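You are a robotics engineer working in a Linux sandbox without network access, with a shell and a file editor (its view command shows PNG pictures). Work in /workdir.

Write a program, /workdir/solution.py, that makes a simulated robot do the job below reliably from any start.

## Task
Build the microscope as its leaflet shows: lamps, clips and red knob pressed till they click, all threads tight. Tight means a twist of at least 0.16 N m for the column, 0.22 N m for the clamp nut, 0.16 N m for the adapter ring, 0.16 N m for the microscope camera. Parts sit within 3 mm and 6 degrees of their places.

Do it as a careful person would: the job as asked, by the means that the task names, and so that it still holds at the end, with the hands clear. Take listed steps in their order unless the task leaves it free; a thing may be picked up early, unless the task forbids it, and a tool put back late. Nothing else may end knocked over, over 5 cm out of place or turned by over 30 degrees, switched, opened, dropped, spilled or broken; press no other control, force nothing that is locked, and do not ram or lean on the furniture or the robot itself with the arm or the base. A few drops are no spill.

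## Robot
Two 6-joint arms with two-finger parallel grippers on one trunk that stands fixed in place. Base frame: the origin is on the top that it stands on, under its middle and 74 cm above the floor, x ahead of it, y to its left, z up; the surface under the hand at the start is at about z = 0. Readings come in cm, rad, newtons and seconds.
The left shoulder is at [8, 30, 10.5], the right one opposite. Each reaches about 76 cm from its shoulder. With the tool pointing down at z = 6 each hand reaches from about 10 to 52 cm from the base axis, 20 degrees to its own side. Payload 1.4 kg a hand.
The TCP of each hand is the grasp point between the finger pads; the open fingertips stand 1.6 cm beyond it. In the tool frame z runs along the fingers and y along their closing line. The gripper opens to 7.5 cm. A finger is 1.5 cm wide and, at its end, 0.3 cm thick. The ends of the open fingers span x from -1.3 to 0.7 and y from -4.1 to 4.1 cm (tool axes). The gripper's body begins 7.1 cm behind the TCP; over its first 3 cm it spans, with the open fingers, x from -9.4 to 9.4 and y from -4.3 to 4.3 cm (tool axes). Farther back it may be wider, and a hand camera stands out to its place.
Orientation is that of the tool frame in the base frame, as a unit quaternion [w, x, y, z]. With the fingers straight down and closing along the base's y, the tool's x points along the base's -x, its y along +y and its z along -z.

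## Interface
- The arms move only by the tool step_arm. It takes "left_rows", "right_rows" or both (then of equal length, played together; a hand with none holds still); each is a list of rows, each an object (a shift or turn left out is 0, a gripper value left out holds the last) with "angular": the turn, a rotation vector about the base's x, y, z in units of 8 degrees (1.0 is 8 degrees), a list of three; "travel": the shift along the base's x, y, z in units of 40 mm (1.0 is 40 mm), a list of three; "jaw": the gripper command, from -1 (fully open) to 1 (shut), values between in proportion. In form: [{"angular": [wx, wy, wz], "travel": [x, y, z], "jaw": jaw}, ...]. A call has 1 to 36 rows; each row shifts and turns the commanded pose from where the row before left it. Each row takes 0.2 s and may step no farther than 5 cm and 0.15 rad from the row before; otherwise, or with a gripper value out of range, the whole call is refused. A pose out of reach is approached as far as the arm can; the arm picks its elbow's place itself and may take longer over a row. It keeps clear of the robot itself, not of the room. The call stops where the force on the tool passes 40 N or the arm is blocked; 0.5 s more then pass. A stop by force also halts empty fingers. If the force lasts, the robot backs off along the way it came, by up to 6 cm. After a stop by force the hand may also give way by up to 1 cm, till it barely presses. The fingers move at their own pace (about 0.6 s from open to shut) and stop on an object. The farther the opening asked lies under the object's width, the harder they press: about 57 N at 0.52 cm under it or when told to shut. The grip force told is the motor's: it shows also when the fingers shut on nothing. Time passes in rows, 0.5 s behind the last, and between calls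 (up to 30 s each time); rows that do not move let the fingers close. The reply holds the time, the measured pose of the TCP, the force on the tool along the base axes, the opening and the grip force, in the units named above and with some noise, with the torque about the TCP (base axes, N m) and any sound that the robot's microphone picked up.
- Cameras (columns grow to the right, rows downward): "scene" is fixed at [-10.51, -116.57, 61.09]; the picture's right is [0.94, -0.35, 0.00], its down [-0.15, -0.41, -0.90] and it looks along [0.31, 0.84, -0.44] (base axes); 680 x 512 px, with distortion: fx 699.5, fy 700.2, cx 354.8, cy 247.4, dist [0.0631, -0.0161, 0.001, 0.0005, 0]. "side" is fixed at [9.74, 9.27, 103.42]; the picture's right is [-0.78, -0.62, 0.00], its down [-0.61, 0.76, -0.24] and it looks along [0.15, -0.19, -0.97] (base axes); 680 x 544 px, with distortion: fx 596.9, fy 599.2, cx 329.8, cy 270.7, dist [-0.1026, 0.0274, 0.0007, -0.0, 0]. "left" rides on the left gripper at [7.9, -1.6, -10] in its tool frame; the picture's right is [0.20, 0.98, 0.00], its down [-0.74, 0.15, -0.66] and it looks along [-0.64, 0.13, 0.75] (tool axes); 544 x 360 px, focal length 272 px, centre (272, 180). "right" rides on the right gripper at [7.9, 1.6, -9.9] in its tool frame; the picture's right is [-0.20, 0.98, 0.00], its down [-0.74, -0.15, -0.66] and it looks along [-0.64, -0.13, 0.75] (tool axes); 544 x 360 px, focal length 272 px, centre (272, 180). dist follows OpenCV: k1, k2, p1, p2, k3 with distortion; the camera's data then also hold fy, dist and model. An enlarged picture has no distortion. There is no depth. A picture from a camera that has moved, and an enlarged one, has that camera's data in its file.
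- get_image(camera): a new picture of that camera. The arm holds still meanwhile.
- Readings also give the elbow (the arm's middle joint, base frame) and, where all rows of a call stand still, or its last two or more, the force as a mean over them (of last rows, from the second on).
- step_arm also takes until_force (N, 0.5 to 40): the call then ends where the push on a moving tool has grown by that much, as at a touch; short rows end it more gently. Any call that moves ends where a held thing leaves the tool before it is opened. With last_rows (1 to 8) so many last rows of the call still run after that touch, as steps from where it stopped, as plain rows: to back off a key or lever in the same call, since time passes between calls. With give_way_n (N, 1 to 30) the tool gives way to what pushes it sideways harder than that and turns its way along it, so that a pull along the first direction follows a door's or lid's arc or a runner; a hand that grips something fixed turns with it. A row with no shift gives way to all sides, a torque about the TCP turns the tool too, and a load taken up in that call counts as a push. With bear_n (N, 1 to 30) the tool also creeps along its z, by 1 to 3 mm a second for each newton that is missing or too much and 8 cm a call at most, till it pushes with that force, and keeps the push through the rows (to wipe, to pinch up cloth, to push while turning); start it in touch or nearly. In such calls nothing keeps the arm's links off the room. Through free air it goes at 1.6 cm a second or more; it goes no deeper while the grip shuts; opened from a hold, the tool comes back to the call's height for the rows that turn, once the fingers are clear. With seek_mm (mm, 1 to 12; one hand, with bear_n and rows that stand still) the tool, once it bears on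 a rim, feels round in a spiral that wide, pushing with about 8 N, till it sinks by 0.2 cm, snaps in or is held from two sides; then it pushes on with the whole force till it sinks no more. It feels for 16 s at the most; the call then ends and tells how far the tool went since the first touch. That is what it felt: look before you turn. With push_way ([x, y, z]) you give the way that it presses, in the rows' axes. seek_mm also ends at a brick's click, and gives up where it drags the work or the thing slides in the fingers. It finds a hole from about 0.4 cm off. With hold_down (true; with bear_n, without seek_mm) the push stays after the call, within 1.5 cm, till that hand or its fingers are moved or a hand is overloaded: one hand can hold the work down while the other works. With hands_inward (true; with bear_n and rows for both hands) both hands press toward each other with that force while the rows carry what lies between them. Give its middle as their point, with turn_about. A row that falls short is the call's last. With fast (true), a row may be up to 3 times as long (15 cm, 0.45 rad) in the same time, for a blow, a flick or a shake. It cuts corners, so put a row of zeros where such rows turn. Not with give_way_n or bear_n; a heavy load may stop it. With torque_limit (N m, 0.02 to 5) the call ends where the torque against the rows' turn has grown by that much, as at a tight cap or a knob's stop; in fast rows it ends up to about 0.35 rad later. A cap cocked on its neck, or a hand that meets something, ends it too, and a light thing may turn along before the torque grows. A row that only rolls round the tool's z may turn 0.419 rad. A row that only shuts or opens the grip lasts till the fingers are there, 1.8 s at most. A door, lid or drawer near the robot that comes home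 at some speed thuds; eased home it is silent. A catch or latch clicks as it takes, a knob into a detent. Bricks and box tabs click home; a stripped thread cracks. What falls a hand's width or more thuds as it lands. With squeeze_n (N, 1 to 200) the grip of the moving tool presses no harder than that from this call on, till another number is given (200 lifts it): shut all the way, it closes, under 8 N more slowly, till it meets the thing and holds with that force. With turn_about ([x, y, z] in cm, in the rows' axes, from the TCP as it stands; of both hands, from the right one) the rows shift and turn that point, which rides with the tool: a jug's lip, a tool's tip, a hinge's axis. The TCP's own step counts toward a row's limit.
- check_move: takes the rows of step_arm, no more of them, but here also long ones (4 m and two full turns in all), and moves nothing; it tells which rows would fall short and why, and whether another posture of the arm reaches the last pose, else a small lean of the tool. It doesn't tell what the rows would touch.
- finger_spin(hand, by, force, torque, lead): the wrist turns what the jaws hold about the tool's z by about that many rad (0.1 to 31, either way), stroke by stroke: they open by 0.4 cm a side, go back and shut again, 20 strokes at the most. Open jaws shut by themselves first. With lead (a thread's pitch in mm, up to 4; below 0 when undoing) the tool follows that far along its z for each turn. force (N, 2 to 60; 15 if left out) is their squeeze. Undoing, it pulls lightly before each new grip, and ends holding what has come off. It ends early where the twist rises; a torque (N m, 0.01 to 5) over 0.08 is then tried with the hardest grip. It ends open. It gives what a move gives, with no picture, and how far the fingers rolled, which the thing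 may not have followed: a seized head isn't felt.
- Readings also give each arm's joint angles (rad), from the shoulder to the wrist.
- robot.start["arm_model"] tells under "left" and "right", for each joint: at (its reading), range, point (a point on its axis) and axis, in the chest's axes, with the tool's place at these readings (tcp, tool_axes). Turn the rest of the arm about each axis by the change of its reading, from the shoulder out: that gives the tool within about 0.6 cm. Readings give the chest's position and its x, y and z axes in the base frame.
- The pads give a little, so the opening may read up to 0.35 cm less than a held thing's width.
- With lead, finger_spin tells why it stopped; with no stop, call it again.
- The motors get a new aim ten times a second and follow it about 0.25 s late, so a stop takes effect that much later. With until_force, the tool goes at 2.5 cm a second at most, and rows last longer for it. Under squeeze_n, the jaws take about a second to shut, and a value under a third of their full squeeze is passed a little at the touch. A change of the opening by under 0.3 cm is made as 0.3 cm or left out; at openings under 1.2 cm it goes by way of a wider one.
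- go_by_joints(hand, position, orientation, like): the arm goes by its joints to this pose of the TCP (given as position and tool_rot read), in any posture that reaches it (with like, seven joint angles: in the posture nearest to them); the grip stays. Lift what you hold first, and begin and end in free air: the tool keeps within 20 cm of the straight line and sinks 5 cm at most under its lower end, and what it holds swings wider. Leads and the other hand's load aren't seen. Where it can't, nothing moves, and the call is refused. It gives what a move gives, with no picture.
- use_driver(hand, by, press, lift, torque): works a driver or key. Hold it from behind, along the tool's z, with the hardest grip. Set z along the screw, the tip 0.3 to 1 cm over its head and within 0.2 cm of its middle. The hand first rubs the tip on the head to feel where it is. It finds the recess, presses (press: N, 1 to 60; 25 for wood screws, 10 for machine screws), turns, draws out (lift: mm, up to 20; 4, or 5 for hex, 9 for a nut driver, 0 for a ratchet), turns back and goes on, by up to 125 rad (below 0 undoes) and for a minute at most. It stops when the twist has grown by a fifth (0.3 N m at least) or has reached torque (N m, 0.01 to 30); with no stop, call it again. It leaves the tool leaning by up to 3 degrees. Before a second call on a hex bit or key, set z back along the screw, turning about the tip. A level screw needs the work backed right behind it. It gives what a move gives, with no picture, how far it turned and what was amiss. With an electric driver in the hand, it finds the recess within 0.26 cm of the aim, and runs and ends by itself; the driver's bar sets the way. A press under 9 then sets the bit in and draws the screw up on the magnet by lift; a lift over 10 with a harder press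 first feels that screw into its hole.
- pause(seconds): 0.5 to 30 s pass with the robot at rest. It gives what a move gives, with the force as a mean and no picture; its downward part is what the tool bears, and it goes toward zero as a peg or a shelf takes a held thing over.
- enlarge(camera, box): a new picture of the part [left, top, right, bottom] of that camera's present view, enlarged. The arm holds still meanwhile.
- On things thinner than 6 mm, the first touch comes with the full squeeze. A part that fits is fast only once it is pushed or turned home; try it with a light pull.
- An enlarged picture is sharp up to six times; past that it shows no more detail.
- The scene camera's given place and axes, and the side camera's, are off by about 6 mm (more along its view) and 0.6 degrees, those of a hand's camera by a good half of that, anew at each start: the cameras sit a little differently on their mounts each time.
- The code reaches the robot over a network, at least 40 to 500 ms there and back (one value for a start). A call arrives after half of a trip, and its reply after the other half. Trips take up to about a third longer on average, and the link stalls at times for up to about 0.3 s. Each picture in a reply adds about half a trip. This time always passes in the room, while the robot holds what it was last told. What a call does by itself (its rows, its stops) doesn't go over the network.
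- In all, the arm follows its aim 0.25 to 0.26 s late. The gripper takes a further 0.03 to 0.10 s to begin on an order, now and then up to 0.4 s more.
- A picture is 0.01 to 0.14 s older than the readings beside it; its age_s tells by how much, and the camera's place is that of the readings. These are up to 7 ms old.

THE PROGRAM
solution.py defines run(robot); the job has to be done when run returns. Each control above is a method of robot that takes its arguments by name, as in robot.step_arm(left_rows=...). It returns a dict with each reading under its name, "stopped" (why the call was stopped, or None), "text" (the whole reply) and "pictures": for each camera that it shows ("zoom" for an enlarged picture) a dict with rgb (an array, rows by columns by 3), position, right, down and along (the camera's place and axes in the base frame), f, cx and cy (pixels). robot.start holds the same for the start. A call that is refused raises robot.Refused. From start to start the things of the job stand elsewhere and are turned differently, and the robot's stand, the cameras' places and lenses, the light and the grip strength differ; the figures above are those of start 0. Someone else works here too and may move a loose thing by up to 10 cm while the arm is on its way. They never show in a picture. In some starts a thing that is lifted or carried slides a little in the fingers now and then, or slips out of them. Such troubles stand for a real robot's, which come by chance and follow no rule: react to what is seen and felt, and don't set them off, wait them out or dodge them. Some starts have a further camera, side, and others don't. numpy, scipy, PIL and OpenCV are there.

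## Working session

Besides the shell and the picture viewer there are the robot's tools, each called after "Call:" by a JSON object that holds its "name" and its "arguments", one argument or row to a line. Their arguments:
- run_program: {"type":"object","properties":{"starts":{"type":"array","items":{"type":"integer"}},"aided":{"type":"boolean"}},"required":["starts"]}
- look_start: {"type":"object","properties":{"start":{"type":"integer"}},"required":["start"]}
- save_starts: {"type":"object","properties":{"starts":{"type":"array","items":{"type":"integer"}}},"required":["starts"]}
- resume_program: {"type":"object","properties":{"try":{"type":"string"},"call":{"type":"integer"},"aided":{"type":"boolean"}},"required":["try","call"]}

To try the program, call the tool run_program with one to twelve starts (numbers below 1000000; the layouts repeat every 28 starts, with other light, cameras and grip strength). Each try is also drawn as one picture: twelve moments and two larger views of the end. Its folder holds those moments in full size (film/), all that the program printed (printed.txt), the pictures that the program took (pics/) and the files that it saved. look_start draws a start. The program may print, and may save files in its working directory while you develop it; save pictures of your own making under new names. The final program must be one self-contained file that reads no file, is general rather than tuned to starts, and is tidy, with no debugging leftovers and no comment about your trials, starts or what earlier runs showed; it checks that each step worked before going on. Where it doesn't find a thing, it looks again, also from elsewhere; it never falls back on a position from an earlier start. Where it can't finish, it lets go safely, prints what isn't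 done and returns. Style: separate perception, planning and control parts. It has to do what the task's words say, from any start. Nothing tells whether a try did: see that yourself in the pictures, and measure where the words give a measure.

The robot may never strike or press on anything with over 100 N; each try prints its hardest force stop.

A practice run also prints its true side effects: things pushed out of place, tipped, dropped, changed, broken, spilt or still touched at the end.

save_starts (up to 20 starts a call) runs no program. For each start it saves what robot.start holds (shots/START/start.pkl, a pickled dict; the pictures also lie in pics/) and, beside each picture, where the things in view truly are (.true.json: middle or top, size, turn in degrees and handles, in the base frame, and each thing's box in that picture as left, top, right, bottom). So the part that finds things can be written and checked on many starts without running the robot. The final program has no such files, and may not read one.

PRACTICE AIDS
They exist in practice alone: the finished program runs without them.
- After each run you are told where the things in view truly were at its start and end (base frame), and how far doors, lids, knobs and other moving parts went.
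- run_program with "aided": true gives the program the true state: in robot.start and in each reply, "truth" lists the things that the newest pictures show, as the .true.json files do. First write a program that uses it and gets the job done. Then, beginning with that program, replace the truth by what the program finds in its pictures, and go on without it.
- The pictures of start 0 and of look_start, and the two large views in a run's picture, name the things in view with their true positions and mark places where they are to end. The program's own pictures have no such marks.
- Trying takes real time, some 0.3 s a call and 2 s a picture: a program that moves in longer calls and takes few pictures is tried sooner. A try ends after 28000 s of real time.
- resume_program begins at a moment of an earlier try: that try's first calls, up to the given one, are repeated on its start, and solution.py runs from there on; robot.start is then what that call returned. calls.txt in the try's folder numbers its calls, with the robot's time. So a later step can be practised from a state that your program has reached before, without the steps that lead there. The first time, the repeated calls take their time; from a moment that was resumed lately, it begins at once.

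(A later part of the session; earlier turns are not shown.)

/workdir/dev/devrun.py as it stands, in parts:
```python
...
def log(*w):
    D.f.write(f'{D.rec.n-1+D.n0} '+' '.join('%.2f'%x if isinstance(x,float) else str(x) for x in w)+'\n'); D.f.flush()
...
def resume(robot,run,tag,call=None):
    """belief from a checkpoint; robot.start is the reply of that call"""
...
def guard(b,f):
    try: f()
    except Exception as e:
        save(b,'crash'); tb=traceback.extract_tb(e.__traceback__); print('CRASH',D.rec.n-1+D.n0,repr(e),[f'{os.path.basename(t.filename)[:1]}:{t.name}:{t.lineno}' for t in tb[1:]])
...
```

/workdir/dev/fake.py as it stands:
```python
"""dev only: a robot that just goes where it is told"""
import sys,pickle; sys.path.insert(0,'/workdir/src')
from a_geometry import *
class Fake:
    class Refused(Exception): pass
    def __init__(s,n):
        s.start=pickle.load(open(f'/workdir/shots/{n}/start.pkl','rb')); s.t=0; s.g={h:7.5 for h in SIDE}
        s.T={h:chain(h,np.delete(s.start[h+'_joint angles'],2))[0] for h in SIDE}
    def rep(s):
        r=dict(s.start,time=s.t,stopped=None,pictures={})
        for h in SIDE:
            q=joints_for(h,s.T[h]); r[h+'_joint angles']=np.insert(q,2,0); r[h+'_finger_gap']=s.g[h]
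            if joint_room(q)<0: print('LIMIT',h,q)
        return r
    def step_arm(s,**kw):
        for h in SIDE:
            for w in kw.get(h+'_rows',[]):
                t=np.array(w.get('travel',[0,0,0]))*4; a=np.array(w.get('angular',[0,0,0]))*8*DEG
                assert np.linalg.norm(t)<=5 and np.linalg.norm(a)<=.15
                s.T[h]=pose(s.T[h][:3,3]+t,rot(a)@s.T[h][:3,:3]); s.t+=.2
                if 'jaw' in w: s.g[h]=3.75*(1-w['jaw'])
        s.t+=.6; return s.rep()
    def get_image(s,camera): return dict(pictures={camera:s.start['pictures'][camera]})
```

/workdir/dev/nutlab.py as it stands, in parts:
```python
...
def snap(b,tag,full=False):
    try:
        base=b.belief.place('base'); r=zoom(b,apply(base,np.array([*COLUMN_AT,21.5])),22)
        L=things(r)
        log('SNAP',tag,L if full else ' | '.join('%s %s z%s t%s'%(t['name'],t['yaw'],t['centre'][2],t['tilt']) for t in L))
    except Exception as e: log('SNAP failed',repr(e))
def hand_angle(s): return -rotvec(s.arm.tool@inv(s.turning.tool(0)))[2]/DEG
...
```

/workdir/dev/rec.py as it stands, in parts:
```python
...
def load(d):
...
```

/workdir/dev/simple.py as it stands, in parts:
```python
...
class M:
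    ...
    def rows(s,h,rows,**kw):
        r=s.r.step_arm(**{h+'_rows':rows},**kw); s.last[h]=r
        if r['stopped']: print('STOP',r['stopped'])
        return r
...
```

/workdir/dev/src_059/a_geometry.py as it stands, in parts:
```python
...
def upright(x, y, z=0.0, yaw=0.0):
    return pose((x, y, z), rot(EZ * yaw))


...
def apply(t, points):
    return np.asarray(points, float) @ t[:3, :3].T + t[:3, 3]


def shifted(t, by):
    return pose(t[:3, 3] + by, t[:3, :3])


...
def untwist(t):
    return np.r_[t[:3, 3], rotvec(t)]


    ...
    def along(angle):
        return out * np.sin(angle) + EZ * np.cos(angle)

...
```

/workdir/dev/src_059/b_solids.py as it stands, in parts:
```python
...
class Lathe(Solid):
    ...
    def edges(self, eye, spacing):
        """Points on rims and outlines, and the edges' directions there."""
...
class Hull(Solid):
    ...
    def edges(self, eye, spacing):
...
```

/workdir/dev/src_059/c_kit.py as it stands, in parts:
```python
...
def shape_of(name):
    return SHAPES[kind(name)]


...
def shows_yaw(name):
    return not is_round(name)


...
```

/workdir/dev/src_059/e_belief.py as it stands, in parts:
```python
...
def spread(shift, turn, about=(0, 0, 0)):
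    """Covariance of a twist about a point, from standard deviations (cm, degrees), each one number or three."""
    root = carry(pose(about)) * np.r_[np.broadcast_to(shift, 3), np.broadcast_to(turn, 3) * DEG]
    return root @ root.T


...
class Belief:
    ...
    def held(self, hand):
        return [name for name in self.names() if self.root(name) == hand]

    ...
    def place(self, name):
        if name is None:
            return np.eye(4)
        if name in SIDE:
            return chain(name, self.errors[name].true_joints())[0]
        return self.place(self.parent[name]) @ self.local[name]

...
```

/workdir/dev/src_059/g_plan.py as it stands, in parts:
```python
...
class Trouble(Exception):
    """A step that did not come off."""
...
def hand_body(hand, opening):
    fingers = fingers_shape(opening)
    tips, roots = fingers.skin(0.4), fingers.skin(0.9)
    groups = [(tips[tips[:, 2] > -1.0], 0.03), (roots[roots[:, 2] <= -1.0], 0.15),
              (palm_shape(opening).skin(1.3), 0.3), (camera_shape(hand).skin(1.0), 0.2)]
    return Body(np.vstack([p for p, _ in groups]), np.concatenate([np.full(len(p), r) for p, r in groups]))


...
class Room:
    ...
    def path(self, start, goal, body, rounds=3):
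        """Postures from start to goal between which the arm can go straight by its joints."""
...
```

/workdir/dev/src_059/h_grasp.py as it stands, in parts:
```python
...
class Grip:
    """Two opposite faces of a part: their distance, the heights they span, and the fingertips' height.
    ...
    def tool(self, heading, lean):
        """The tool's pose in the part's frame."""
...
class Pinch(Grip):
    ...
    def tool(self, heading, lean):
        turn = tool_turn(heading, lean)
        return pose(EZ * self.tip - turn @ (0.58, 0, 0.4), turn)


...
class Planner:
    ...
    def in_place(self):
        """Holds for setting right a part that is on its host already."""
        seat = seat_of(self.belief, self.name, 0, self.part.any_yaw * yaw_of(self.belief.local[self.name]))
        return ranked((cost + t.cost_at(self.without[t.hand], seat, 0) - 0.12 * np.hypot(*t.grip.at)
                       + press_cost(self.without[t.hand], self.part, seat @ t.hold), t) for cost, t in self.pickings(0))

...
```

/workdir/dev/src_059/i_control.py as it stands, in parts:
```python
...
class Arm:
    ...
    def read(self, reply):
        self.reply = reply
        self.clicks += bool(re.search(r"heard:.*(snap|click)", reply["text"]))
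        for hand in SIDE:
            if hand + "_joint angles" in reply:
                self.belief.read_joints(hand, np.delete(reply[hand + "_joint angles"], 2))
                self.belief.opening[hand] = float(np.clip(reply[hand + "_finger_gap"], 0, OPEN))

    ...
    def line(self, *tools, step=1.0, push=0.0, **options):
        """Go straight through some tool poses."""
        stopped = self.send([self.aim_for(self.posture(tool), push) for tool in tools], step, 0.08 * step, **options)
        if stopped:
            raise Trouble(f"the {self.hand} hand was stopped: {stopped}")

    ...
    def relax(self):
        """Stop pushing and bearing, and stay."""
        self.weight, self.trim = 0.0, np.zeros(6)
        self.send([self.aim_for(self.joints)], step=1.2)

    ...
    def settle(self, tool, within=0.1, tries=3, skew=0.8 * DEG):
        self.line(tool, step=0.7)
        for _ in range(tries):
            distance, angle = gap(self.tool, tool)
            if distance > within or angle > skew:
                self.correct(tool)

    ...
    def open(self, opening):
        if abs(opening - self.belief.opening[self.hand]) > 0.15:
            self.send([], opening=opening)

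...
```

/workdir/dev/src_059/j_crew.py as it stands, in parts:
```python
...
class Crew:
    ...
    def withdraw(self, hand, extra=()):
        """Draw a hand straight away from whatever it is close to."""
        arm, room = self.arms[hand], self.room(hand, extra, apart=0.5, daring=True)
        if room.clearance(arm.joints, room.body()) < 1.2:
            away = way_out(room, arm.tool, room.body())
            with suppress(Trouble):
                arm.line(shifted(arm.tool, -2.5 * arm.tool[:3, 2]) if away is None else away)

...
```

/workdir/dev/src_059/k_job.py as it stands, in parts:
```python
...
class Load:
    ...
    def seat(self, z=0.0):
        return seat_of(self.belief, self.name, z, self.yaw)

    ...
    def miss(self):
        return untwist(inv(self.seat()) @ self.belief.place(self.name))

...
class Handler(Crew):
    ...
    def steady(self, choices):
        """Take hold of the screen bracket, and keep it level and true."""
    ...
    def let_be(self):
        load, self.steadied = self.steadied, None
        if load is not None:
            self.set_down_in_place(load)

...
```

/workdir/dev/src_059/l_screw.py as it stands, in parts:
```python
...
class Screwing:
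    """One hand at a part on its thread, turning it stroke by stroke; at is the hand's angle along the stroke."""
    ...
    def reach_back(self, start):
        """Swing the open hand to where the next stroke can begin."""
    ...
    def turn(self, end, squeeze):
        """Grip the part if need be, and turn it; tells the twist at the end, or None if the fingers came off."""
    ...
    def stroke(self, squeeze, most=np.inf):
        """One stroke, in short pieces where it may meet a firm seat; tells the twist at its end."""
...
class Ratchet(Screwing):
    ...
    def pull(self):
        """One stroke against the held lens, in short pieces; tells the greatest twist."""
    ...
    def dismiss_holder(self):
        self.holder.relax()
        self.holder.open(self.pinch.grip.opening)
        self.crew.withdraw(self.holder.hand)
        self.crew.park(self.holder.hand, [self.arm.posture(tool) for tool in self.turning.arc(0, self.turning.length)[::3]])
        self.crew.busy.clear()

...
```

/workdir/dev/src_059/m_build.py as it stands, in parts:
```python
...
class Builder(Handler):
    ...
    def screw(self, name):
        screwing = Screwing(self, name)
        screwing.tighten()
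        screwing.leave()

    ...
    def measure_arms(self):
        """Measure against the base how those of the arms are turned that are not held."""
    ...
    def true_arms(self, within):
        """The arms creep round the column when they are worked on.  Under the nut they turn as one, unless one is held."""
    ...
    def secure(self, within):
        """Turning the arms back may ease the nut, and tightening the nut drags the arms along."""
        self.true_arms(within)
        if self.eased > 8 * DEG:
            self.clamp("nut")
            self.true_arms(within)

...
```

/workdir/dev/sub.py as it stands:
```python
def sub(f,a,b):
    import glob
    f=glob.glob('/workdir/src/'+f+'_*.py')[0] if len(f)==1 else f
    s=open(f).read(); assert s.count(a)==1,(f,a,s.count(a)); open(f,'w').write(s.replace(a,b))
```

```bash
cd /workdir; grep -E "AUDIT|SNAP" runs/062_start135/log.txt | sed 's/| zoom lens.*//' | cut -c1-700
```

```text
728 AUDIT pushed 0.4:0.15/18 0.8:0.43/20 2.5:0.38/20 3.7:0.41/19 5.0:0.43/19 6.2:0.52/19 7.6:0.52/20
731 SNAP pushed microscope base -87.0 z2.0 t0 | stage plate 57.0 z2.3 t0 | collar 151.0 z8.2 t0 | lamp bracket -87.0 z9.8 t0 | ring light -119.0 z10.2 t0 | spacer tube -128.0 z13.0 t0 | focus arm -85.0 z17.3 t0 | screen bracket -87.0 z20.2 t0 | brass washer -3.0 z21.0 t0 
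739 AUDIT 105 95 -1.0:0.09 -2.9:0.08 -4.6:0.06 -7.0:0.09 -8.9:0.05
743 AUDIT 105 5 -99.9:0.02
747 AUDIT 105 5 -100.0:0.01
751 AUDIT 105 5 -100.0:0.04
752 SNAP back microscope base -87.0 z2.0 t0 | stage plate 57.0 z2.3 t0 | collar 153.0 z8.2 t1 | lamp bracket -85.0 z9.8 t1 | ring light -117.0 z10.1 t1 | spacer tube -125.0 z13.1 t1 | focus arm -82.0 z17.2 t1 | screen bracket -84.0 z20.1 t1 | brass washer 1.0 z21.1 t1 
756 AUDIT 5 105 99.6:0.05
760 AUDIT 5 105 100.0:0.11
764 AUDIT 5 75 69.2:0.11
801 AUDIT 5 105 2.1:0.09 5.0:0.10 8.2:0.07 11.1:0.08 14.3:0.04 17.2:0.06 19.8:0.13 23.0:0.07 25.8:0.12 28.7:0.14 31.5:0.12 34.5:0.06 37.4:0.09 40.4:0.09 43.1:0.10 46.3:0.16 49.3:0.11 52.2:0.10 55.1:0.12 58.3:0.11 61.2:0.17 64.1:0.12 67.1:0.08 69.9:0.14 72.9:0.12 75.7:0.11 78.6:0.11 81.7:0.16 84.3:0.14 87.7:0.14 90.8:0.09 93.5:0.16 96.2:0.12 100.0:0.36
802 SNAP forth microscope base -87.0 z2.0 t0 | stage plate 57.0 z2.3 t0 | collar 144.0 z8.2 t0 | lamp bracket -97.0 z9.8 t0 | ring light -128.0 z10.2 t0 | spacer tube -140.0 z13.0 t0 | focus arm -100.0 z17.3 t0 | screen bracket -103.0 z20.2 t0 | brass washer -24.0 z21.0 t0 
815 AUDIT 60 40 -1.3:0.08 -3.1:0.12 -5.1:0.16 -7.0:0.12 -9.1:0.13 -10.9:0.14 -13.2:0.13 -15.3:0.15 -17.1:0.11 -19.1:0.12
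838 AUDIT 20 60 0.8:0.13 3.2:0.14 4.6:0.14 6.7:0.19 8.7:0.13 10.8:0.17 12.6:0.12 14.5:0.17 17.0:0.24 19.0:0.35 20.6:0.10 22.9:0.17 24.3:0.10 27.0:0.12 28.5:0.14 30.7:0.14 32.8:0.21 34.6:0.15 36.6:0.13 38.6:0.13
```

```bash
cd /workdir
cat >> dev/nutlab.py <<'EOF'
def swing(b,s,a0,a1,n=1,top=0.45,squeeze=200):
    s.arm.line(*s.arc(a0*DEG),step=1.9,opening=s.turning.grip.round_about); s.at=a0*DEG
    s.turn(s.at+0.01*DEG,squeeze); t0=hand_angle(s); out=[]
    for a in np.linspace(a0,a1,n+1)[1:]:
        t=s.turn(a*DEG,squeeze); out.append('%.1f:%.2f'%((hand_angle(s)-t0+180)%360-180,t))
        if t>top: break
    s.arm.relax(); log('AUDIT',a0,a1,' '.join(out)); return t
EOF
cat > solution.py <<'EOF'
import sys; sys.path.insert(0,'/workdir/dev')
from nutlab import *
def run(robot):
    robot,b,B,S=resume(robot,'059.135','nut')
    def main():
        PARTS['nut'].thread.drags=None
        s=Screwing(b,'nut')
        swing(b,s,105,5); swing(b,s,105,5); swing(b,s,5,105); swing(b,s,5,85)
        for k in range(6):
            if swing(b,s,5,105,8,0.5)>0.5: break
        snap(b,'forth')
        swing(b,s,70,40,12); swing(b,s,20,60,16,0.55)
    guard(b,main)
EOF
```

```text
(no output)
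```

Call:
{"name": "resume_program", "arguments": {
  "try": "059_start135",
  "call": 712,
  "aided": true
}}

```text
start 135: the program ran to its end; ended at 1336 s after 72 calls; force stops 0; side effects: scope nut is still touched; picture: runs/063_start135/film.png
truly, at the start (base frame, cm): microscope base middle [31.1, -6.2, 2.0], turned -87.0 degrees; stage plate middle [22.4, -41.4, 1.8], turned -86.0 degrees; collar middle [16.8, 17.1, 0.6], turned -122.0 degrees; lamp bracket middle [29.7, 7.7, 1.0], turned -90.0 degrees; ring light middle [41.7, -22.3, 1.1], turned -114.0 degrees; spacer tube middle [30.1, 16.6, 2.3], turned -64.0 degrees; focus arm middle [23.2, -20.4, 2.0], turned -100.0 degrees; screen bracket middle [43.6, 14.3, 0.9], turned -90.0 degrees; brass washer middle [23.5, -33.2, 1.7], turned -86.0 degrees; zoom lens middle [38.5, 27.2, 4.8], turned -96.0 degrees; small monitor middle [37.9, -41.4, 4.4], turned -86.0 degrees; stage clip middle [30.8, -41.4, 1.9], turned -86.0 degrees; spot lamp middle [29.7, -31.7, 4.4], turned -86.0 degrees; stage clip middle [31.1, -45.9, 1.9], turned -86.0 degrees; spot lamp middle [30.1, -36.4, 4.4], turned -86.0 degrees; dimmer knob middle [35.2, 16.0, 0.9], turned -92.0 degrees
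truly, at the end (base frame, cm): microscope base middle [31.1, -6.1, 2.0], turned -87.0 degrees; stage plate middle [28.6, -6.3, 2.3], turned 57.0 degrees; collar middle [38.6, -5.7, 8.2], turned 147.0 degrees; lamp bracket middle [32.8, -5.5, 9.8], turned -92.0 degrees; ring light middle [28.6, -5.3, 10.2], turned -124.0 degrees; spacer tube middle [38.6, -5.7, 13.0], turned -134.0 degrees; focus arm middle [33.2, -5.5, 17.2], turned -93.0 degrees; screen bracket middle [38.0, -12.6, 20.2], turned -95.0 degrees; brass washer middle [38.6, -5.8, 21.0], turned -13.0 degrees; zoom lens middle [38.5, 27.2, 4.8], turned -96.0 degrees; small monitor middle [37.9, -41.4, 4.4], turned -86.0 degrees; stage clip middle [31.0, -4.0, 3.1], turned -87.0 degrees; spot lamp middle [33.8, -0.2, 5.6], turned -86.0 degrees; stage clip middle [31.2, -8.3, 3.1], turned -87.0 degrees; spot lamp middle [34.5, -11.7, 5.6], turned -88.0 degrees; dimmer knob middle [23.0, -12.4, 3.2], turned 168.0 degrees
```

```bash
cd /workdir; grep -E "AUDIT|SNAP" runs/063_start135/log.txt | sed 's/| zoom lens.*//' | cut -c1-700
```

```text
722 AUDIT 105 5 -99.9:0.09
726 AUDIT 105 5 -100.1:0.06
730 AUDIT 5 105 100.1:0.02
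734 AUDIT 5 85 79.2:0.13
745 AUDIT 5 105 11.4:0.07 24.0:0.19 36.5:0.12 49.2:0.15 61.6:0.15 73.9:0.12 86.8:0.14 99.3:0.17
751 AUDIT 5 105 11.3:0.22 23.5:0.25 34.4:0.73
753 SNAP forth microscope base -87.0 z2.0 t0 | stage plate 57.0 z2.3 t0 | collar 147.0 z8.2 t0 | lamp bracket -93.0 z9.8 t0 | ring light -125.0 z10.2 t0 | spacer tube -135.0 z13.0 t0 | focus arm -94.0 z17.2 t0 | screen bracket -96.0 z20.2 t0 | brass washer -15.0 z21.0 t0 
768 AUDIT 70 40 -1.3:0.13 -3.4:0.16 -6.1:0.15 -8.7:0.12 -11.0:0.16 -14.0:0.11 -16.0:0.12 -19.2:0.15 -21.6:0.10 -24.0:0.10 -26.0:0.06 -29.0:0.08
784 AUDIT 20 60 1.5:0.12 3.7:0.12 6.3:0.13 9.0:0.05 11.0:0.17 13.4:0.14 16.0:0.18 18.5:0.18 21.1:0.13 23.8:0.14 25.8:0.15 28.5:0.18 29.9:0.77
```

```bash
cd /workdir
cat > t94.py <<'EOF'
import glob,re,numpy as np,sys
sys.path.insert(0,'dev')
name=sys.argv[1]; pat=sys.argv[2] if len(sys.argv)>2 else '05[89]'
for d in sorted(glob.glob(f'runs/{pat}_start*')):
    L=open(d+'/log.txt').read().split('\n'); on=False; rows=[]; hold=''
    for l in L:
        w=l.split()
        if len(w)>2 and w[1]=='TURN' and w[2]==name and not rows: on=True; hand=w[3:7]
        if len(w)>2 and w[1]=='SAVED' and w[2]==name: on=False
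        if len(w)>2 and w[1]=='TAKE' and name=='nut' and w[2]=='screen' and not rows: hold=' '.join(w[4:])
        if on and len(w)>2 and w[1]=='turn': rows.append((float(w[2]),np.nan if w[3]=='None' else float(w[3]),float(w[-2])))
    if rows:
        r=np.array(rows); k=np.argmax(r[:,1]>0.24)
        print(d[5:],' '.join(hand),hold,'|',' '.join('%d:%.2f'%(a,t) for a,t,_ in r[max(0,k-2):][:20]))
EOF
python t94.py column; python t94.py camera; python t94.py nut | cut -d'|' -f1; grep -c crack runs/059_start*/printed.txt | head -1; python - <<'EOF'
import sys,glob,re,collections; sys.path.insert(0,'/workdir/dev')
from rec import load
c=collections.Counter()
for d in sorted(glob.glob('/workdir/runs/059_start*')+glob.glob('/workdir/runs/06*')):
    for n,name,kw,r in load(d):
        for m in re.findall(r'heard:.*',r.get('text','')): c[m[:40]]+=1
print(c)
EOF
```

```text
058_start112 right 63.00 144.00 7  | 28:0.24 28:0.05 28:0.27 25:0.33 28:0.26 25:0.41
058_start113 right 35.00 138.00 13  | 34:0.02 34:0.04 34:0.34 34:0.34 25:0.34 34:0.27 25:0.48
058_start114 right 35.00 138.00 13  | 34:0.04 34:0.07 34:0.32 25:0.43
058_start115 right 42.00 144.00 13  | 28:0.04 28:0.15 28:0.54 25:0.30
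058_start116 right 56.00 144.00 10  | 28:0.08 28:0.05 28:0.25 25:0.31 28:0.41 28:0.26 28:0.24 28:0.33
058_start117 right 56.00 144.00 10  | 28:0.01 28:0.15 28:0.27 25:0.38
058_start118 right 56.00 144.00 10  | 28:0.05 28:0.15 28:0.34 25:0.26 28:0.32 25:0.37
058_start119 right 63.00 144.00 7  | 28:0.19 28:0.22 28:0.29 25:0.25 28:0.28 25:0.30
058_start120 right 56.00 144.00 10  | 28:0.01 28:0.04 28:0.30 25:0.12 28:0.51 25:0.13
058_start121 right 56.00 144.00 10  | 28:0.07 28:0.21 28:0.25 25:0.12 28:0.21 28:0.33 25:0.22
058_start122 right 56.00 144.00 10  | 28:0.09 28:0.12 28:0.34 25:0.25 28:0.24 28:0.35 25:0.28
058_start123 right 56.00 144.00 10  | 28:0.07 28:0.24 28:0.25 25:0.24 28:0.20 28:0.28 25:0.20
059_start126 right 56.00 144.00 10  | 28:0.18 28:0.13 28:0.26 25:0.32 28:0.16 28:0.19 28:0.47 25:0.37
059_start127 right 42.00 144.00 13  | 28:0.08 28:0.19 28:0.34 25:0.55
059_start128 right 63.00 144.00 7  | 28:0.08 28:-0.01 28:0.29 25:0.22 28:0.26 25:0.23
059_start129 right 35.00 138.00 13  | 34:0.01 34:0.17 34:0.44 25:0.23 34:0.25 23:nan
059_start130 right 56.00 144.00 10  | 28:0.08 28:0.15 28:0.35 25:0.31 28:0.32 25:0.24
059_start131 right 63.00 144.00 7  | 28:0.06 28:0.12 28:0.32 25:0.24 28:0.27 25:0.31
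059_start133 right 56.00 144.00 10  | 28:0.07 28:0.13 28:0.59 25:0.27
059_start134 left 56.00 144.00 10  | 28:0.07 28:-0.02 28:0.25 25:0.28 28:0.37 25:0.20
059_start135 right 42.00 144.00 13  | 28:0.03 28:0.24 25:0.26 28:0.32 25:0.49
058_start112 right 56.00 108.00 2.80  | 9:0.19 9:0.21 9:0.28 9:0.27 9:0.40 -48:0.02 9:0.60 -2:0.04
058_start113 right 49.00 102.00 2.80  | 9:0.17 9:0.19 9:0.26 9:0.32 9:0.31 9:0.54 -55:0.04 9:0.40 97:0.08
058_start114 right 56.00 114.00 2.80  | 9:0.18 9:0.24 9:0.27 9:0.29 9:0.35 9:0.52 -57:0.03 9:0.53 94:0.04
058_start115 right 49.00 102.00 2.80  | 9:0.15 9:0.22 9:0.27 9:0.32 9:0.48 -46:0.05 9:0.33 9:0.33 9:0.38 -27:0.09
058_start117 right 56.00 102.00 2.80  | 9:0.13 9:0.15 9:0.27 9:0.33 9:0.34 9:0.42 -55:0.03 9:0.33 9:0.27 9:0.57 74:0.05
058_start118 right 56.00 108.00 2.80  | -18:0.00 9:0.17 9:0.27 9:0.27 9:0.30 9:0.55 -48:0.07 9:0.19 9:0.57
058_start119 right 56.00 108.00 2.80  | 9:0.19 9:0.19 9:0.33 9:0.28 9:0.30 9:0.37 -56:0.06 9:0.27 9:0.50 93:0.07 66:0.06
058_start120 right 49.00 108.00 2.80  | 9:0.20 9:0.23 9:0.29 9:0.13 9:0.32 9:0.71 -56:0.10 9:0.50 -12:0.06
058_start121 right 49.00 96.00 2.80  | 9:0.16 9:0.24 9:0.26 9:0.32 9:0.48 -48:0.06 9:0.30 9:0.45 -3:0.07
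058_start122 right 56.00 114.00 2.80  | -21:0.03 9:0.18 9:0.25 9:0.27 9:0.29 9:0.30 9:0.60 -57:0.07 9:0.40 5:0.05 1:0.09
058_start123 right 56.00 114.00 2.80  | 9:0.14 9:0.22 9:0.25 9:0.31 9:0.36 9:0.30 9:0.53 -67:0.04 9:0.29 9:0.25 9:0.42 -14:0.02 3:0.01
059_start126 right 56.00 108.00 2.80  | 9:0.21 9:0.16 9:0.36 9:0.22 9:0.23 9:0.52 -57:0.01 9:0.46 -7:-0.03
059_start127 right 49.00 96.00 2.80  | 9:0.15 9:0.22 9:0.26 9:0.27 9:0.43 -48:0.08 9:0.62 81:0.05
059_start128 right 56.00 108.00 2.80  | 9:0.15 9:0.19 9:0.30 9:0.30 9:0.29 9:0.19 9:0.47 -67:0.01 9:0.32 9:0.38 71:0.08 1:0.06 -2:0.02 -1:0.05
059_start129 right 63.00 114.00 2.80  | 9:0.13 9:0.21 9:0.34 9:0.30 9:0.36 9:0.29 9:0.46 -66:0.08 9:0.25 9:0.45 -1:0.04
059_start131 right 56.00 102.00 2.80  | 9:0.23 9:0.23 9:0.29 9:0.28 9:0.48 -55:0.08 9:0.46 -9:0.10 -1:0.00
059_start133 right 56.00 102.00 2.80  | 9:0.15 9:0.20 9:0.25 9:0.24 9:0.27 9:0.50 -55:0.06 9:0.55
059_start134 right 70.00 114.00 2.80  | 9:0.14 9:0.20 9:0.32 9:0.36 -38:0.04 9:0.37 2:0.09
059_start135 right 49.00 108.00 2.80  | -18:0.03 9:0.18 9:0.25 9:0.26 9:0.29 9:0.26 9:0.47 -58:0.05 9:0.45 92:0.02
058_start112 left 63.00 90.00 0.50 right 21.00 180.00 -1.10 (13.5, 0.88) 
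058_start113 left 56.00 96.00 0.50 right 35.00 180.00 -1.10 (11, 0.88) 
058_start114 left 56.00 96.00 0.50 right -30.07 0.00 -1.10 (13.5, 0.88) 
058_start115 left 56.00 108.00 0.50 right -16.07 0.00 -1.10 (13.5, 0.88) 
058_start117 left 56.00 108.00 0.50 right -35.00 0.00 -1.10 (13.5, 0.88) 
058_start118 left 56.00 90.00 0.50 right 28.00 180.00 -1.10 (13.5, 0.88) 
058_start119 left 63.00 96.00 0.50 right 21.00 180.00 -1.10 (13.5, 0.88) 
058_start120 left 63.00 72.00 0.50 right 21.00 180.00 -1.10 (13.5, 0.88) 
058_start121 left 49.00 102.00 0.50 right 14.00 180.00 -1.10 (13.5, 0.88) 
058_start122 left 56.00 78.00 0.50 right 21.00 180.00 -1.10 (13.5, 0.88) 
058_start123 left 56.00 102.00 0.50 right 28.00 180.00 -1.10 (13.5, 0.88) 
059_start126 left 56.00 96.00 0.50 right 21.00 180.00 -1.10 (13.5, 0.88) 
059_start127 left 56.00 90.00 0.50 right 21.00 180.00 -1.10 (13.5, 0.88) 
059_start128 left 63.00 90.00 0.50 right 21.00 180.00 -1.10 (13.5, 0.88) 
059_start129 left 63.00 120.00 0.50 right 28.00 180.00 -1.10 (13.5, 0.88) 
059_start131 left 56.00 90.00 0.50 right -9.07 0.00 -1.10 (13.5, 0.88) 
059_start133 left 56.00 114.00 0.50 right 21.00 180.00 -1.10 (13.5, 0.88) 
059_start134 left 56.00 120.00 0.50 right 21.00 180.00 -1.10 (13.5, 0.88) 
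059_start135 left 56.00 114.00 0.50 right -35.00 0.00 -1.10 (13.5, 0.88) 
runs/059_start124/printed.txt:0
Counter({'heard: snap': 46, 'heard: thud': 6})
```

```bash
cd /workdir && grep -n -A4 -E '"column"|"screen bracket"|"nut"' src/c_kit.py | cut -c1-220; sed -n 140,281p src/j_crew.py; grep -n -A12 "def measure_fingers" src/f_find.py
```

```text
13:ARMS, ARM_LENGTH = ("lamp bracket", "focus arm", "screen bracket"), 10.0
14-
15-SHAPES = {
16-    "base": Shape(
17-        slab((-8, 8), (-11, 11), (0.48, 2.0), 1.49, WHITE, 0.18),
--
40:    "column": Shape(Lathe([(0, 0), (1.41, 0), (1.41, 4.97), (1.0, 4.97), (1.0, 17.98), (0.7, 18.28), (0.38, 18.28),
41-                           (0.38, 19.86), (0.3, 19.98), (0, 19.98)], STEEL)),
42-    "collar": Shape(tube(1.05, 1.78, (0, 1.18), BLUE)),
43-    "lamp bracket": Shape(
44-        tube(1.04, 1.7, (0, 1.96), SLATE), box((-1.0, 1.0), (-6.8, -1.4), (0, 1.12), SLATE),
--
55:    "screen bracket": Shape(
56-        tube(1.04, 1.7, (0, 1.56), BLACK), box((1.3, 15.43), (-1.15, 1.15), (0, 0.66), BLACK),
57-        *[box((3.5, 15.43), y, (0.66, 1.76), BLACK) for y in ((-1.15, -0.74), (0.74, 1.15))],
58-        *[box(x, (-1.15, 1.15), (0.66, 1.76), BLACK) for x in ((3.5, 3.92), (15.02, 15.43))]),
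59-    "washer": Shape(tube(0.45, 1.5, (0, 0.28), BRASS)),
60:    "nut": Shape(Lathe([(0, 0), (1.19, 0), (1.19, 0.8), (1.8, 0.8), (1.8, 2.08), (1.6, 2.28), (0, 2.28)], BLACK)),
61-    "lens": Shape(Lathe([(0, 0), (1.5, 0), (1.5, 1.0), (1.9, 1.42), (1.9, 1.86), (1.9, 2.08), (1.9, 5.97), (2.2, 5.97),
62-                         (2.2, 6.48), (1.71, 6.48), (1.71, 8.89), (1.21, 8.89), (1.21, 9.34), (1.09, 9.46),
63-                         (0.9, 9.46), (0, 9.46)], BLACK,
64-                        paint={4: BRASS, 6: STEEL, 7: STEEL, 8: STEEL, 11: STEEL, 12: STEEL, 13: STEEL})),
--
77:    "plate": upright(*TRAY_PLATE, 1.5), "washer": upright(*TRAY_WASHER, 1.5), "column": upright(*TRAY_COLUMN, 0.6),
78-    "monitor": upright(*TRAY_MONITOR, 0.8),
79-    **{f"lamp {i + 1}": upright(*at, 1.9) for i, at in enumerate(TRAY_LAMPS)},
80-    **{f"clip {i + 1}": upright(*at, 1.6) for i, at in enumerate(TRAY_CLIPS)}}
81-ON_TABLE = {"base": (-90, 24), "tray": (-90, 24), "focus arm": (-90, 30), "lamp bracket": (-90, 30),
82:            "screen bracket": (-90, 36), "ring light": (0, 0), "lens": (0, 0), "camera": (0, 87), "collar": (0, 0),
83:            "knob": (0, 0), "spacer": (0, 0), "nut": (0, 0), "adapter": (0, 0)}
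84-
85-
86-def kind(name):
87-    return name.rstrip(" 12")
        self.eyes.measure_all(view)
        for name, quest in list(self.sought.items()):
            if name == "base" or belief.knows("base"):
                if self.eyes.search(view, name, quest, 0.47 if name == "tray" else sure):
                    log("found", name, untwist(belief.place(name)) * SHOW)
                    del self.sought[name]
                    if quest.has_fallen and not is_standing(belief.place(name)):
                        self.unproven[name] = quest
                    for other in belief.clashing(shape_of(name), belief.place(name)):
                        if other in PARTS and belief.parent[other] is None and shape_of(other).reach < shape_of(name).reach:
                            log("mistaken", other)
                            belief.forget(other)
                            self.sought[other] = Quest(other, self.bench is None)
                    if belief.riders(name):
                        self.eyes.measure_all(view)

    def survey(self):
        for arm in self.arms.values():
            if arm.tool[2, 3] < 17:
                self.rise(arm)
        for hand, spot, steepness in SURVEY:
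            self.look_at(np.array([*spot, 0]), 30, steepness, hand)
        self.find_all()
        self.bench = np.array([self.belief.place(name)[:2, 3] for name in self.belief.names()])

    def free_spots(self, name, *shunned):
        """Spots where the kit was laid out and away from some things, those between a part and the base first."""
        edges = ConvexHull(self.bench).equations
        spots = np.mgrid[16:45:4, -30:27:4].reshape(2, -1).T
        spots = spots[(spots @ edges[:, :2].T + edges[:, 2]).max(1) < 0]
        for other in shunned:
            spots = spots[np.linalg.norm(spots - self.belief.place(other)[:2, 3], axis=1) > 15]
        return spots[np.argsort(np.linalg.norm(spots - 0.5 * self.belief.place(name)[:2, 3] - (13, -3), axis=1))]

    def find(self, name):
        """Look for a thing that is not known: from several sides where there are hints of it, and all over the table."""
        quest, steepness, looks = self.sought[name], cycle((0.8, 0.95, 0.65)), []

        def sides_tried(spot):
            return [way for old, way in looks if np.linalg.norm(spot - old) < 3]

        for sweep, (sure, shift) in enumerate(((0.6, 0), (0.53, -6), (0.47, 4))):
            spots, followed = [np.array([x + shift, y - shift, 0]) for y in (24, 8, -8, -24, -40) for x in (22, 38)], 0
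            while spots and name in self.sought:
                hints = [spot for _, spot in sorted(quest.hints, key=lambda hint: -hint[0]) if len(sides_tried(spot)) < 3 + sweep]
                spot, followed = (hints[0], followed + 1) if hints and followed < 7 else (spots.pop(0), followed)
                log("looking for", name, spot)
                hand = self.free_hand(spot)
                self.look_at(spot, 22 + shape_of(name).reach, next(steepness), hand, sure, sides_tried(spot))
                looks.append((spot, unit(self.belief.place(hand + " eye")[:3, 3] - spot)))
        if name in self.sought:
            raise Trouble(f"the {name} is not to be found")

    def find_all(self):
        for _ in range(2 * len(self.sought) + 5):
            if self.sought:
                self.find(next(iter(self.sought)))
            while self.unproven:
                name, quest = next(iter(self.unproven.items()))
                if self.belief.knows(name) and not self.size_up(name):
                    quest.mistakes.append(self.belief.place(name))
                    self.belief.forget(name)
                    self.sought[name] = quest
                del self.unproven[name]
        if self.sought:
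            raise Trouble(f"the {next(iter(self.sought))} is not to be made out")

    def find_again(self, name):
        """Look for a thing that has been moved or has fallen, first round the place where it was."""
        belief = self.belief
        was = apply(belief.place(name), shape_of(name).middle) * (1, 1, 0)
        tall = [name, *belief.riders(name)] if belief.parent[name] or belief.riders(name) else []
        self.sought[name] = Quest(name, False, [(shape_of(thing), belief.place(thing)) for thing in tall], [(0.43, was)])
        self.eyes.gone.discard(name)
        belief.forget(name)
        self.look_round(min(SIDE, key=lambda hand: np.linalg.norm(self.arms[hand].tool[:3, 3] - was)))
        self.find_all()

    def size_up(self, name):
        """Whether further views bear out a thing that was found lying; they also tell how it leans."""
        points, tried, sound = points_of(name, self.belief.place(name)), [], []
        while sum(sound) < 2 and len(sound) < 4:
            hand = self.free_hand(points[0])
            self.watch(hand, name, points, tried, 0.75)
            sound.append(self.eyes.measure(self.eyes.close_up(hand, points), name, 0.72).sound)
        log("sized up", name, sound, self.belief.place(name)[:3, 3], -self.belief.place(name)[2, :3])
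        return sum(sound) == 2

    # ---------------------------------------------------------------- measuring things

    def survey_site(self, hand, name, points):
        """A picture enlarged round some points, in which the parts in place, but for one, have been measured."""
        belief, view = self.belief, self.eyes.close_up(hand, points)
        for other in belief.names():
            if other != name and belief.root(other) == "base":
                self.eyes.measure(view, other, 0.6)
        return view

    def inspect(self, hand, name, points):
        view = self.survey_site(hand, name, points)
        fit = self.eyes.measure(view, name, 0.55)
        return fit.sound or fit.count > 60 and self.eyes.measure_widely(view, name)

    def confirm(self, name, hand):
        """Whether a thing is about where it should be, as seen by a hand's camera that is brought to look."""
        points = points_of(name, self.belief.place(name))
        if self.sees(hand, name, points) < 0.5:
            self.watch(hand, name, points, height=0.7)
        return self.inspect(hand, name, points)

    def relocate(self, name):
        """Whether a thing is about where it should be, as seen from any of several sides."""
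        place, tried = self.belief.place(name), []
        points = points_of(name, place)
        circle = np.vstack([points_of(name, place @ upright(0, 0, 0, yaw)) for yaw in np.arange(4) * np.pi / 2])
        for hand in 2 * sorted(SIDE, key=lambda hand: -SIDE[hand] * points[0, 1]):
            self.watch(hand, name, points, tried, 0.65)
            if self.inspect(hand, name, points):
                return True
            if self.belief.parent[name] and shows_yaw(name) and self.eyes.measure_turned(self.eyes.close_up(hand, circle), name):
                return True
        return False

    def sees(self, hand, name, points):
        """The share of some points on a part that a hand's camera sees from where it is."""
        belief = self.belief
        eye, local = belief.place(hand + " eye")[:3, 3], apply(inv(belief.place(hand + " eye")), points)
        inside = (np.abs(FOCAL * local[:, :2]) < PICTURE / 2 * local[:, 2:]).all(1) & (local[:, 2] < 32)
        things = belief.things([name]) + belief.hand_things(hand) + belief.arm_things(OTHER[hand])
        return inside.mean() * share_seen(eye, points, things)

    def watch(self, hand, name, points, tried=None, height=0.4):
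        """Bring a hand's camera to see some points across the other camera's line of sight, from a side not tried."""
        belief, middle, tried = self.belief, np.mean(points, axis=0), [] if tried is None else tried
        first = unit(belief.place(OTHER[hand] + " eye")[:3, 3] - middle)

        def dislike(way):
            return 3 * (way @ first) ** 2 + 2 * abs(way[2] - height) + staleness(way, tried)

        self.view_from(hand, points, 20, dislike, belief.things([name]) + belief.arm_things(OTHER[hand]))
        tried.append(unit(belief.place(hand + " eye")[:3, 3] - middle))
        self.eyes.measure_all(self.eyes.picture(hand))
243:    def measure_fingers(self, view):
244-        name, opening = view.hand + " fingers", self.belief.opening[view.hand]
245-        fit = self.fit(view, name, fingers_shape(round(opening, 2)), rim_only=True)
246-        if fit.share > 0.75 and fit.surprise < 5.5:
247-            self.accept(name, fit)
248-
249-    def measure_all(self, view):
250-        """Fit the known things that a view shows fairly large, the surest first."""
251-        belief = self.belief
252-        shown = [name for name in belief.names()
253-                 if view.inside(view.project(apply(belief.place(name), shape_of(name).middle)), -20)
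254-                 and shape_of(name).reach > 12 * view.pixel_size(belief.place(name)[:3, 3])]
255-        return {name: self.measure(view, name, 0.7) for name in sorted(shown, key=lambda n: -shape_of(n).reach)}
```

```bash
cd /workdir && cat dev/sub.py && cp -r src dev/src_063 && python - <<'EOF'
import sys; sys.path.insert(0,'dev')
from sub import sub
# ---- planning
sub('h','''    A spare grip serves to move the part about or to steady it, but not to put it home.  All is told in a frame that
    is the part's own one turned by some angle about x."""

    leans, slack = LEANS, 1.3
''','''    A spare grip serves to move the part about or to steady it, but not to put it home.  All is told in a frame that
    is the part's own one turned by some angle about x."""

    leans, slack, is_brace = LEANS, 1.3, False
''')
sub('h','''class Pinch(Grip):
    """A spare grip on a narrow flange, from the side and with the fingers' straight edges."""
''','''class Brace(Grip):
    """A spare grip from the side, which leaves the other hand room for turning something above."""

    is_brace = True


class Pinch(Brace):
    """A brace on a narrow flange, with the fingers' straight edges."""
''')
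sub('h','''+ [Grip(1.76, (-1.15, 1.15), -1.1, (x, 0.88), 0, spare=True, tipped=90) for x in (11, 13.5)],''',
'''+ [Brace(1.76, (-1.15, 1.15), -1.1, (x, 0.88), 0, spare=True, tipped=90) for x in (11, 13.5)],''')
sub('h','''if t.hand != hand and t.grip.spare], 50):''','''if t.hand != hand and t.grip.is_brace], 50):''')
# ---- holding
sub('k','''    def open_up(self, load, local, doubt, parent):
        """Let go of a part, which then is expected at some place on a parent, and draw the hand away."""
        arm, was = self.arms[load.hand], (shape_of(load.name), self.belief.place(load.name))
        arm.relax()
        arm.open(load.grip.ajar)
        self.belief.put(load.name, local, doubt, parent)
        self.load, self.swept = None, []
        self.withdraw(load.hand, [was])
''','''    def let_go(self, load, local, doubt, parent):
        """Open the hand; the part then is expected at some place on a parent."""
        arm = self.arms[load.hand]
        arm.relax()
        arm.open(load.grip.ajar)
        self.belief.put(load.name, local, doubt, parent)
        self.load, self.swept = None, []

    def open_up(self, load, *whereabouts):
        """Let go of a part and draw the hand away."""
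        was = shape_of(load.name), self.belief.place(load.name)
        self.let_go(load, *whereabouts)
        self.withdraw(load.hand, [was])
''')
sub('k','''    def set_down_in_place(self, load):
        local = load.part.seat @ upright(0, 0, 0, load.yaw + load.miss()[5])
        self.open_up(load, local, spread((0.1, 0.1, 0.15), (2, 2.5, 1.5 * shows_yaw(load.name))), load.part.host)
''','''    def bar(self):
        """Let go of the screen bracket, and only bar its way with the fingertips."""
        load, self.steadied = self.steadied, None
        arm, out = self.arms[load.hand], (load.seat() @ load.grip.frame)[:3, 2]
        depth = load.grip.span[1] - apply(inv(load.grip.frame) @ load.hold, hand_body(load.hand, 0.8).points)[:, 2].min()
        touching = shifted(load.tool(-0.1), depth * out)
        self.let_go(load, *load.in_place())
        self.busy.add(load.hand)
        arm.line(shifted(touching, 0.8 * out), step=0.7)
        arm.open(0.8)
        arm.settle(touching, 0.06)
        log("barred", untwist(inv(touching) @ arm.tool) * SHOW, depth)

    def set_down_in_place(self, load):
        self.open_up(load, *load.in_place())
''')
sub('k','''    def pin(self, is_clamped):''','''    def in_place(self):
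        """Where a part that is held on its seat stays once it is free, with what doubt, and on what."""
        local = self.part.seat @ upright(0, 0, 0, self.yaw + self.miss()[5])
        return local, spread((0.1, 0.1, 0.15), (2, 2.5, 1.5 * shows_yaw(self.name))), self.part.host

    def pin(self, is_clamped):''')
# ---- threads
sub('l','''at is the hand's angle along the stroke."""

''','''at is the hand's angle along the stroke."""

    is_steadied = False

''')
sub('l','''        belief, name, drags = self.belief, self.name, self.thread.drags
''','''        belief, name, drags = self.belief, self.name, self.is_steadied and self.thread.drags
''')
sub('l','''    def prepare(self, turning, taking):
        if taking:
            self.crew.steady([(0, taking)])
        return turning
''','''    def prepare(self, turning, taking):
        return turning
''')
sub('l','''        self.arm.line(self.hover)
        self.crew.let_be()

''','''        self.arm.line(self.hover)


class Clamping(Screwing):
    """A hand at the nut, while the other one keeps the screen bracket from turning along.

    A bracket that is held is always a little cocked, and stops the nut before it clamps the arms.  So the nut is eased
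    again, and drawn tight while the bracket only leans on the fingertips."""

    is_steadied = True

    def prepare(self, turning, taking):
        self.crew.steady([(0, taking)])
        return turning

    def ease(self, angle):
        strokes = 1 + int(angle / self.turning.length)
        for _ in range(strokes):
            self.reach_back(angle / strokes)
            self.turn(0.0, self.thread.squeeze)

    def tighten(self):
        super().tighten()
        self.ease(200 * DEG)
        self.crew.bar()
        super().tighten()

    def leave(self):
        super().leave()
        self.crew.busy.clear()
        self.crew.withdraw(OTHER[self.arm.hand])

''')
sub('l','''all three parts turn together."""

''','''all three parts turn together."""

    is_steadied = True

''')
sub('l','''    def pull(self):
        """One stroke against the held lens, in short pieces; tells the greatest twist."""
        most = 0.0
        for angle in np.linspace(self.low, self.high, 2 + int((self.high - self.low) / (10 * DEG)))[1:]:
            twist = self.turn(angle, self.thread.squeeze)
            most = max(most, twist or 0.0)
            if twist is None or most > self.thread.tight + 0.2:
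                break
        self.arm.relax()
        return most

    def tighten(self):
        """Pull till two strokes running meet with more than the twist asked for and the arm's own friction."""
        crew, squeeze, twists = self.crew, self.thread.squeeze, []
''','''    def pull(self, piece, squeeze, enough):
        """One stroke against the held lens, piece by piece till the twist is enough; tells the greatest one."""
        most = 0.0
        for angle in np.linspace(self.low, self.high, 2 + int((self.high - self.low) / piece))[1:]:
            twist = self.turn(angle, squeeze)
            most = max(most, twist or 0.0)
            if twist is None or most > enough:
                break
        self.arm.relax()
        return most

    def tighten(self):
        """Pull till two strokes running meet with well over the twist asked for and the arm's own friction."""
        crew, squeeze, enough, twists = self.crew, self.thread.squeeze, self.thread.tight + 0.28, []
''')
sub('l','''            twists.append(self.pull())
            self.holder.open(self.pinch.grip.ajar)
            if len(twists) > 1 and min(twists[-2:]) > self.thread.tight + 0.2:
                return self.dismiss_holder()
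            self.turn(self.low, squeeze)
            squeeze *= 1.2 if 0.2 < twists[-1] <= self.thread.tight + 0.2 else 1
''','''            twists.append(self.pull((4 if squeeze > self.thread.squeeze else 10) * DEG, squeeze, enough))
            self.holder.open(self.pinch.grip.ajar)
            if len(twists) > 1 and min(twists[-2:]) > enough:
                return self.dismiss_holder()
            self.turn(self.low, squeeze)
            squeeze = min(squeeze * (1.3 if twists[-1] > 0.25 else 1), 200)
''')
# ---- builder
sub('m','''        self.done, self.eased = [], 0.0
''','''        self.done = []
''')
sub('m','''    def screw(self, name):
        screwing = Screwing(self, name)
        screwing.tighten()
        screwing.leave()

    def clamp(self, name):
        self.screw(name)
        self.clamped, self.eased = True, 0.0
''','''    def screw(self, name, manner=Screwing):
        screwing = manner(self, name)
        screwing.tighten()
        screwing.leave()

    def clamp(self, name):
        self.screw(name, Clamping)
        self.clamped = True
''')
sub('m','''    def true_arms(self, within):
        """The arms creep round the column when they are worked on.  Under the nut they turn as one, unless one is held."""
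        for attempt in range(5):
            yaws = self.measure_arms()
            low, high = min(yaws.values()), max(yaws.values())
            if max(-low, high) < within + 0.1 * attempt * DEG:
                return
            self.eased += max(0, -yaws["screen bracket"])
''','''    def true_arms(self, yaws, within):
        """The arms creep round the column when they are worked on.  Under the nut they turn as one, unless one is held."""
        for attempt in range(5):
            yaws = self.measure_arms() if attempt else yaws
            low, high = min(yaws.values()), max(yaws.values())
            if max(-low, high) < within + 0.1 * attempt * DEG:
                return
''')
sub('m','''        """Turning the arms back may ease the nut, and tightening the nut drags the arms along."""
        self.true_arms(within)
        if self.eased > 8 * DEG:
            self.clamp("nut")
            self.true_arms(within)
''','''        """Whenever the arms turn back they ease the nut, and tightening the nut drags them along a little."""
        yaws = self.measure_arms()
        for attempt in range(4):
            self.true_arms(yaws, within)
            self.screw("nut")
            yaws = self.measure_arms()
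            if max(np.abs([*yaws.values()])) < within + (0.15 + 0.1 * attempt) * DEG:
                return
        raise Trouble("the arms don't stay true when the nut is tightened")
''')
sub('m','''self.secure((1.45 if "monitor" in self.homed else 1.1) * DEG)''','''self.secure((1.4 if "monitor" in self.homed else 1.1) * DEG)''')
EOF
cat t14.py | head -30; cat t92.py
```

```text
def sub(f,a,b):
    import glob
    f=glob.glob('/workdir/src/'+f+'_*.py')[0] if len(f)==1 else f
    s=open(f).read(); assert s.count(a)==1,(f,a,s.count(a)); open(f,'w').write(s.replace(a,b))
import sys,glob; sys.path.insert(0,'dev')
from devrun import *
from fake import Fake
def offline(run,tag='crash'):
    d=sorted(glob.glob('/workdir/runs/'+(run.replace('.','_start') if '.' in run else run+'*')))[-1]; S=pickle.load(open(f'{d}/state_{tag}.pkl','rb'))
    S['belief'].lost=getattr(S['belief'],'lost',set()); S['attrs'].setdefault('sought',{})
    b=Builder(Fake(0)); b.belief=b.eyes.belief=S['belief']
    for k,v in S['attrs'].items(): setattr(b,k.replace('screwed','homed'),v)
    for h,a in b.arms.items(): a.belief=b.belief; a.error=b.belief.errors[h]
    return b,b.belief
if __name__=='__main__':
    b,B=offline('026'); l=b.load; room=b.room('left'); body=room.body()
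    place=upright(16,2,0,-60*DEG); q=joints_for('left',shifted(place@l.hold,3*EZ)); q0=b.arms['left'].joints
    print(q0,q,room.clearance(q0,body),room.clearance(q,body),b.room('left',other_arm=False).clearance(q,body), b.arms['right'].tool[:3,3],knuckle_out('left',q))
    for s in np.linspace(0,1,11): print('%.1f'%room.clearance(q0+s*(q-q0),body),end=' ')
    print([(n,B.place(n)[:3,3].round()) for n in B.names() if B.parent[n] is None])
    t=time.time()
    try: print(len(room.path(q0,q,body)))
    except NoWay: print('no')
    print(time.time()-t)
from t14 import *
for s in (112,113,117,120):
    b,B=offline('058.%d'%s,'monitor'); t=time.time()
    w=turnings(B,'nut'); print(s,[(x.hand,round(x.lean/DEG),round(x.length/DEG)) for x in w[:4]],len(steadied_turnings(B,'camera',b.planner)),time.time()-t)
```

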